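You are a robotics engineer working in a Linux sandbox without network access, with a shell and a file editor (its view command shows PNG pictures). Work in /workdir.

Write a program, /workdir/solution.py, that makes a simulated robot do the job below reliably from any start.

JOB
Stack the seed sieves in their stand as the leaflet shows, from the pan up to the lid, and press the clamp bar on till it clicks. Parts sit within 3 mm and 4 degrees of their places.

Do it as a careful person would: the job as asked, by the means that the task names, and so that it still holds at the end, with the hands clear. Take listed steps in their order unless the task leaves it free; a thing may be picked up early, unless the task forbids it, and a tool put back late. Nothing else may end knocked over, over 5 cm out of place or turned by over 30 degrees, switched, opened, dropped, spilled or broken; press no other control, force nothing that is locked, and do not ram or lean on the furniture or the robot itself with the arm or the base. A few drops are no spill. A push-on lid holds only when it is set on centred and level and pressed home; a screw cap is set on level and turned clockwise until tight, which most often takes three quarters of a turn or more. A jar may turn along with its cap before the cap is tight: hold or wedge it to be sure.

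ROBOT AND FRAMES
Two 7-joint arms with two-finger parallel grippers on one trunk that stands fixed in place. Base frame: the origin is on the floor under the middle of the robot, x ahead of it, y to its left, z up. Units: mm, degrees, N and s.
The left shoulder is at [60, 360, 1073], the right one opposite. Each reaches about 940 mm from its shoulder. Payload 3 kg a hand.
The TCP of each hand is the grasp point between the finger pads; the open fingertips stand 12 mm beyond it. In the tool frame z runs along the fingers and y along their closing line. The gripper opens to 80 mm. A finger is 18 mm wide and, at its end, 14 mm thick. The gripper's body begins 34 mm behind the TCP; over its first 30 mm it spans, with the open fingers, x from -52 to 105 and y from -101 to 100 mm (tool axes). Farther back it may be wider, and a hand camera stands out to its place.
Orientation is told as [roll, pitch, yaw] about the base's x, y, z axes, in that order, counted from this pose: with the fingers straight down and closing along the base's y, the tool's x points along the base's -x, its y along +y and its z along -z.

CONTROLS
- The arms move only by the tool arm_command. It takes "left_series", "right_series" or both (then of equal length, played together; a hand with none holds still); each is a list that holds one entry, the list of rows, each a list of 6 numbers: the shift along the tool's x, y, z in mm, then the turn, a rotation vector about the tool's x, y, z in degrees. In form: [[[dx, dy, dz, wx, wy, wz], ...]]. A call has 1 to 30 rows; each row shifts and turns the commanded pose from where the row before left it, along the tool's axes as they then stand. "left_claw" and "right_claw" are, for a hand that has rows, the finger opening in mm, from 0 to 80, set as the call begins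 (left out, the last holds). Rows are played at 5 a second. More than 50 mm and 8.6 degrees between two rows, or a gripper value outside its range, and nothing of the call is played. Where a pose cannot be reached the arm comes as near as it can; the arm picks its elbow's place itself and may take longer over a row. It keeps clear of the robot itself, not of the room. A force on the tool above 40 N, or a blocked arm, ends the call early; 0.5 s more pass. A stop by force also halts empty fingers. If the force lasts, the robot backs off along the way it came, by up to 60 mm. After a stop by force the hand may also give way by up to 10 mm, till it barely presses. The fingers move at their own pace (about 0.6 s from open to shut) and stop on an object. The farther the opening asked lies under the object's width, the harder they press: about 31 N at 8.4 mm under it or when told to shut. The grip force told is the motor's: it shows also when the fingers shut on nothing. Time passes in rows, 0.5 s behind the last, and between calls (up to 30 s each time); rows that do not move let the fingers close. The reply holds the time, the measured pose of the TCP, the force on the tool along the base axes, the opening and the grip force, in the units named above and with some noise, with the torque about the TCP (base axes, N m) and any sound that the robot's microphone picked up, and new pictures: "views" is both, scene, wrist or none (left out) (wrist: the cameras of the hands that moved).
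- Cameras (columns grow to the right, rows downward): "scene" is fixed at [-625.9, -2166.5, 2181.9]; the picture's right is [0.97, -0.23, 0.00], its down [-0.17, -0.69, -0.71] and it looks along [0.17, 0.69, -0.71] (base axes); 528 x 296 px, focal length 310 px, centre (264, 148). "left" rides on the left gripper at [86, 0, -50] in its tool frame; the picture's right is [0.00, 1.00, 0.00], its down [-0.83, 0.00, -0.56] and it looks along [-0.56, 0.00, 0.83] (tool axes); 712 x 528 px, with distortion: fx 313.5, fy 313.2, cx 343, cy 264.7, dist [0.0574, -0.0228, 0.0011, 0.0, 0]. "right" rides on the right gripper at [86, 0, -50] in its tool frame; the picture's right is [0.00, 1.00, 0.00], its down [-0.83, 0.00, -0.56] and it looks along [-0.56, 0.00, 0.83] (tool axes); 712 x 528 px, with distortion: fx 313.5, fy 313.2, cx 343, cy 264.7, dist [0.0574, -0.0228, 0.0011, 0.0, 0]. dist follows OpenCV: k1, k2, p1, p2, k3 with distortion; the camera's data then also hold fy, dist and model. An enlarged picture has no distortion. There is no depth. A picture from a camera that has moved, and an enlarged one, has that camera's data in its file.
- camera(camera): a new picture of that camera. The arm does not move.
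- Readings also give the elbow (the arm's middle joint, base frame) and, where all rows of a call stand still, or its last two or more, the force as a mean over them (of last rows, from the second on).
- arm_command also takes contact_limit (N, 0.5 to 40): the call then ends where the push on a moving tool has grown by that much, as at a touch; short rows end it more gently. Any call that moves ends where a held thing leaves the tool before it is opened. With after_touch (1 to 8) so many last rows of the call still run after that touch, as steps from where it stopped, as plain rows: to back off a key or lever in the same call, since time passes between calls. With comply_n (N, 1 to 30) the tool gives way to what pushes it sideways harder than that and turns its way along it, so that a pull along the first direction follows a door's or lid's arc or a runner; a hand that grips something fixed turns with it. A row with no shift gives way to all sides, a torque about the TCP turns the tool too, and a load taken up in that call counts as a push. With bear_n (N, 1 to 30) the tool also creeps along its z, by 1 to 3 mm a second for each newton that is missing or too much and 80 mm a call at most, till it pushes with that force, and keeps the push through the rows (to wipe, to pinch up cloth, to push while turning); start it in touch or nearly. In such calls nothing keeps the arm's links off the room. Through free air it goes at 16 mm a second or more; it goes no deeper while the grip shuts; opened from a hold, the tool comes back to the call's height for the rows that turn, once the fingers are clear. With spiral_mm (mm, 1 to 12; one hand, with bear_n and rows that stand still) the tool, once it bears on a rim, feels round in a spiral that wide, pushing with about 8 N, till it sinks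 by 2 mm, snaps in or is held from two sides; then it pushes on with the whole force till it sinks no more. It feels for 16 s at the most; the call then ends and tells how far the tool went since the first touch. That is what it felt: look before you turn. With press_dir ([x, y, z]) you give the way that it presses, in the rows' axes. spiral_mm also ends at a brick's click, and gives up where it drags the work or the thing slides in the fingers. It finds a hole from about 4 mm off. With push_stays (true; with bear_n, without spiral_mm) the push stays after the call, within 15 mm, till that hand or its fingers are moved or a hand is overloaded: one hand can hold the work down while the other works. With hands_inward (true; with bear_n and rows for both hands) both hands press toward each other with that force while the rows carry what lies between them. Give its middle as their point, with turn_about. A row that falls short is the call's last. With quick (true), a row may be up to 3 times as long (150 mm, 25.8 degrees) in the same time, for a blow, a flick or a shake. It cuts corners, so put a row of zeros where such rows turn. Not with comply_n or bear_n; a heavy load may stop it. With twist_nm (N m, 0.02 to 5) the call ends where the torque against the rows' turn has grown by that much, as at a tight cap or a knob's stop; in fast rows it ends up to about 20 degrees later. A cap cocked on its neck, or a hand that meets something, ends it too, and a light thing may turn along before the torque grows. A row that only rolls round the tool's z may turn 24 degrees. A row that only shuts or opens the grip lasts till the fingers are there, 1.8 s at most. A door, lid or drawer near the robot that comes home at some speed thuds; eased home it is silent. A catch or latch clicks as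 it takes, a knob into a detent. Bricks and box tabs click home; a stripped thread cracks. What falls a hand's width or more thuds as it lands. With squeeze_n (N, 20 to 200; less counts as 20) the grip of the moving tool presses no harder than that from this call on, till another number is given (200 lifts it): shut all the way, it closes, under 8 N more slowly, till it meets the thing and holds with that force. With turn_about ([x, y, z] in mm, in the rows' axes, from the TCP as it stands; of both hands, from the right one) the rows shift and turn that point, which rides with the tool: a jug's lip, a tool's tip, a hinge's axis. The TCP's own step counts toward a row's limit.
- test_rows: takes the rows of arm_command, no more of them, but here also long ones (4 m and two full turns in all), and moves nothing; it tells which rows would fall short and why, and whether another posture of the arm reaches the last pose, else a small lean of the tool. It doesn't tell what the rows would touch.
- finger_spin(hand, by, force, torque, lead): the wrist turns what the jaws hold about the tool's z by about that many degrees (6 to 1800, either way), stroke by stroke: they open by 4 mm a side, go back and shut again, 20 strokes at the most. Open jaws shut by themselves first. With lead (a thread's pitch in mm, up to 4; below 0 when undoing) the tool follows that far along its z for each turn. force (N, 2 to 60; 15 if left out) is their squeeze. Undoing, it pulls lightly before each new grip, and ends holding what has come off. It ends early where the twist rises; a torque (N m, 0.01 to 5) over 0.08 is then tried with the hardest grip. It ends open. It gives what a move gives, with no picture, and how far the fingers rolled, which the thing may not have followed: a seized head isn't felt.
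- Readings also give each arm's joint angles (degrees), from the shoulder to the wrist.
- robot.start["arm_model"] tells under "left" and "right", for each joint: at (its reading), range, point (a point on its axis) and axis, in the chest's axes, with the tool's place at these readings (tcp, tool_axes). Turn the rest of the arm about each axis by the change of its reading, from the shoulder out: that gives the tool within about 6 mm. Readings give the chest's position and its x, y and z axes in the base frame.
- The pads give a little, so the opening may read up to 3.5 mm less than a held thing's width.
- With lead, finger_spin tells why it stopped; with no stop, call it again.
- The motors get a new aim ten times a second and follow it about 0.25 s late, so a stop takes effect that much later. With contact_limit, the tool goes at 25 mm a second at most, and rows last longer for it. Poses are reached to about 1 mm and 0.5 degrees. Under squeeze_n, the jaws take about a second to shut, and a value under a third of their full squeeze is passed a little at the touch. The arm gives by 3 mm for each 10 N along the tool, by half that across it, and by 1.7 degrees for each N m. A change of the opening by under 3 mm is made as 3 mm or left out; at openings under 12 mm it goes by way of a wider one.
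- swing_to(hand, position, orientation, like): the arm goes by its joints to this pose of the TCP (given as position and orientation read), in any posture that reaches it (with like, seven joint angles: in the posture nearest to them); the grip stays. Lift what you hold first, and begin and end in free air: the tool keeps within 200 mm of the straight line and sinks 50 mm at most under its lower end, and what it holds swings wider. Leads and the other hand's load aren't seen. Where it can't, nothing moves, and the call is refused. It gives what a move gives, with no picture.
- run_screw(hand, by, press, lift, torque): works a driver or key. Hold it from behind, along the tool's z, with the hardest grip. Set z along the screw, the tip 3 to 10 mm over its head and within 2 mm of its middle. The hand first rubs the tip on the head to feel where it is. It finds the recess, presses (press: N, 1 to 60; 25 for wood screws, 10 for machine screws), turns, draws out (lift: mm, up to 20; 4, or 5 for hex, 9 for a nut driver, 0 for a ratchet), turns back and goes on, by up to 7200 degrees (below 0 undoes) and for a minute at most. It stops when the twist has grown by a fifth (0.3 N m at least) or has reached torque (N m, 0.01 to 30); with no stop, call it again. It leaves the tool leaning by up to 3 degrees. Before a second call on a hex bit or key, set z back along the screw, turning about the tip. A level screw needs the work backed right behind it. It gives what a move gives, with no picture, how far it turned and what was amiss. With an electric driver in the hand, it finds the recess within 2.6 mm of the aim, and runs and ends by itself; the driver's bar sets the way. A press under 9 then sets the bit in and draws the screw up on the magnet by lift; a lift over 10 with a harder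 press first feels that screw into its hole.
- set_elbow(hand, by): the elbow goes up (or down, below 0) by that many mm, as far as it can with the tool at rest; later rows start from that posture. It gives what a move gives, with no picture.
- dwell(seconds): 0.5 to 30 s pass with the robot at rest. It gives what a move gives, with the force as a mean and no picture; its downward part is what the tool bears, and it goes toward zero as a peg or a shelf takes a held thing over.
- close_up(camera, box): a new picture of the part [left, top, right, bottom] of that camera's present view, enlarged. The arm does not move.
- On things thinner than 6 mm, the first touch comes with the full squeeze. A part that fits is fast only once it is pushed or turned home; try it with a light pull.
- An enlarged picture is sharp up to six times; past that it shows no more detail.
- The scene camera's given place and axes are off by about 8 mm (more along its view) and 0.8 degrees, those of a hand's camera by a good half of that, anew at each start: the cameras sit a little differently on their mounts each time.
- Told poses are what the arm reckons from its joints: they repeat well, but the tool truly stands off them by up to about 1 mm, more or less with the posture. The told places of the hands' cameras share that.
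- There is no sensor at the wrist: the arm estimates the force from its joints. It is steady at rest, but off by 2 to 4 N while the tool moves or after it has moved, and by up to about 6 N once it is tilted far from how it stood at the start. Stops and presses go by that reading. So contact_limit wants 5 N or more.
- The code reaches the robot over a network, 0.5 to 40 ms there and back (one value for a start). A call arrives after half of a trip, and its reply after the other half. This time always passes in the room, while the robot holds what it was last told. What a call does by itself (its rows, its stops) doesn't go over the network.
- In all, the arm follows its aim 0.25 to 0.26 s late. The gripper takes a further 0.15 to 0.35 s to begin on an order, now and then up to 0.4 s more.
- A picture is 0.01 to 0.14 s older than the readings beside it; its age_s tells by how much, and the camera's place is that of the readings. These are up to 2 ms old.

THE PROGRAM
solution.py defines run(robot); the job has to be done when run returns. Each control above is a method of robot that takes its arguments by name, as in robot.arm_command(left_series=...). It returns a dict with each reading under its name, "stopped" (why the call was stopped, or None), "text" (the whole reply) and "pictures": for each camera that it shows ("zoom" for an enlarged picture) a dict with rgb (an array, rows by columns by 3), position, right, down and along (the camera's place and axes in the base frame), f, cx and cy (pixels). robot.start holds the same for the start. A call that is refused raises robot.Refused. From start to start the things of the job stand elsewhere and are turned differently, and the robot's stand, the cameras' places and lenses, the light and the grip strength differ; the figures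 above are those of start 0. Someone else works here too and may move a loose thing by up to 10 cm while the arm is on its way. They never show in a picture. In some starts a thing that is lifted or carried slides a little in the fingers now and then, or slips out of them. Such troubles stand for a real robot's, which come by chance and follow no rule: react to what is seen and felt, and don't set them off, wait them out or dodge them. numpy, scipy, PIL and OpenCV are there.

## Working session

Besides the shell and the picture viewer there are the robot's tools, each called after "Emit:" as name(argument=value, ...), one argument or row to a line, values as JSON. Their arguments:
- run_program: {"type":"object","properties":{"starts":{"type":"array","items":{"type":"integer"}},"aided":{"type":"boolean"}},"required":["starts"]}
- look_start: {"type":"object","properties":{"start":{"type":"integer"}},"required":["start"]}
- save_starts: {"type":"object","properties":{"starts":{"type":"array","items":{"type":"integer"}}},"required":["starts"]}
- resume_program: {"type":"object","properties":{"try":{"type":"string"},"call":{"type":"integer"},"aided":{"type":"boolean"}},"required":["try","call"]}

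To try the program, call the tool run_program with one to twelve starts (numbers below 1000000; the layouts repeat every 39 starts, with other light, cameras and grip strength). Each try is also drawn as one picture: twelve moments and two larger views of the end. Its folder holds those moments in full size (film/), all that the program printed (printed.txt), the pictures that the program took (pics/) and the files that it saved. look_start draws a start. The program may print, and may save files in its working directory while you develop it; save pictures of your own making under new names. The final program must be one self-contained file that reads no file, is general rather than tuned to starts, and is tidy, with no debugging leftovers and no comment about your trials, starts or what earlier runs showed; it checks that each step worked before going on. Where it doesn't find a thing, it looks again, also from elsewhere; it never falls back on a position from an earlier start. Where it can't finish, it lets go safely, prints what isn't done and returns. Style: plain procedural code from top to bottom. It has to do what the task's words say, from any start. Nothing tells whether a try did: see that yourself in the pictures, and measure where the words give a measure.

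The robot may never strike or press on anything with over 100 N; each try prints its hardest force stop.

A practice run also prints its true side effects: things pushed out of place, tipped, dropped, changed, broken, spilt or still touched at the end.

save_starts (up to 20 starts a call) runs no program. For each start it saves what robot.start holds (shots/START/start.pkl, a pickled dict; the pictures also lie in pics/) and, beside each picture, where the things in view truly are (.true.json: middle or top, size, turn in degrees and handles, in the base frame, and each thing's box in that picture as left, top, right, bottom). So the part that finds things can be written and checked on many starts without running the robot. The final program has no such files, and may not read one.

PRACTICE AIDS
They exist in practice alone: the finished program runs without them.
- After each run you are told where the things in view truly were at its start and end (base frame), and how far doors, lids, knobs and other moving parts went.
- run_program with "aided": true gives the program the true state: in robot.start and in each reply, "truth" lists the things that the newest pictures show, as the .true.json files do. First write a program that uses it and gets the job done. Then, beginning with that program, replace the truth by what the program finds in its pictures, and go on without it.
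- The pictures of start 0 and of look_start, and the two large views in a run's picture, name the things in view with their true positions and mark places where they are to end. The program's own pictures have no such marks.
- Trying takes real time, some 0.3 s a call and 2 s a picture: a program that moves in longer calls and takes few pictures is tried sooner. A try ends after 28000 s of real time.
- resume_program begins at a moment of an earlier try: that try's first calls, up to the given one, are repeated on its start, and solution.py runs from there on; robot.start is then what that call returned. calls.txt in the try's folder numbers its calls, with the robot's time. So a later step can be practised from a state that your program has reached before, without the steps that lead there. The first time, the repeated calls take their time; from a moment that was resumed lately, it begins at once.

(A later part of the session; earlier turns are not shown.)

View /workdir/runs/049_start573/film.png

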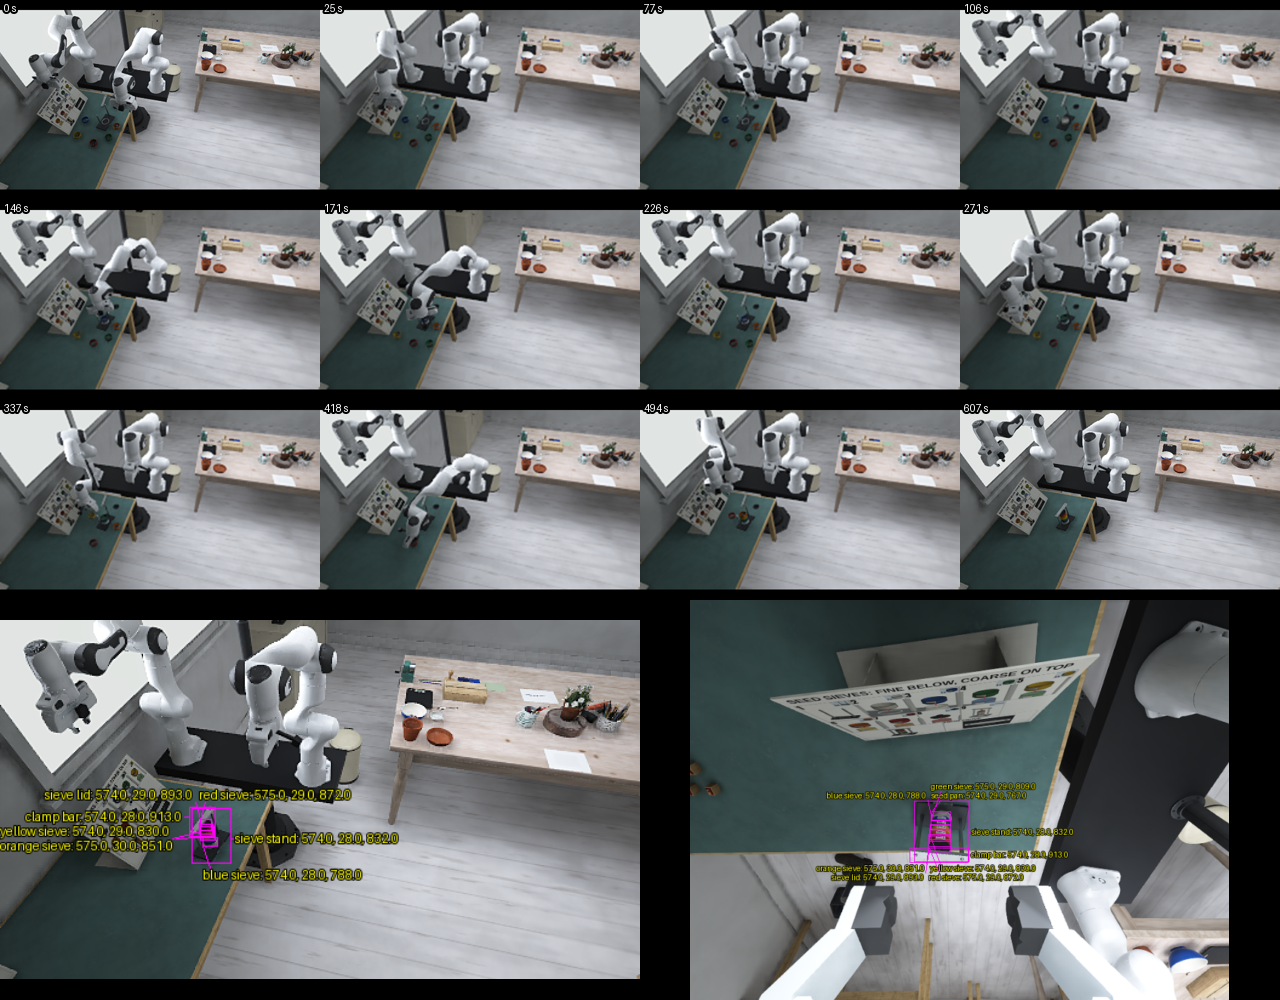

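```bash
cd /workdir && cmp solution.py runs/049_start573/solution.py && cmp solution.py runs/048_start500/solution.py && echo same; cat runs/04[89]*/printed.txt | sed 's/^[a-z]*: //' | sort | uniq -c; grep -l slipped runs/04[89]*/printed.txt | wc -l
```

```text
same
     20 The sieves are stacked and the bar has clicked home.
      6 it is not where it was
     12 it slipped out of the fingers
9
```

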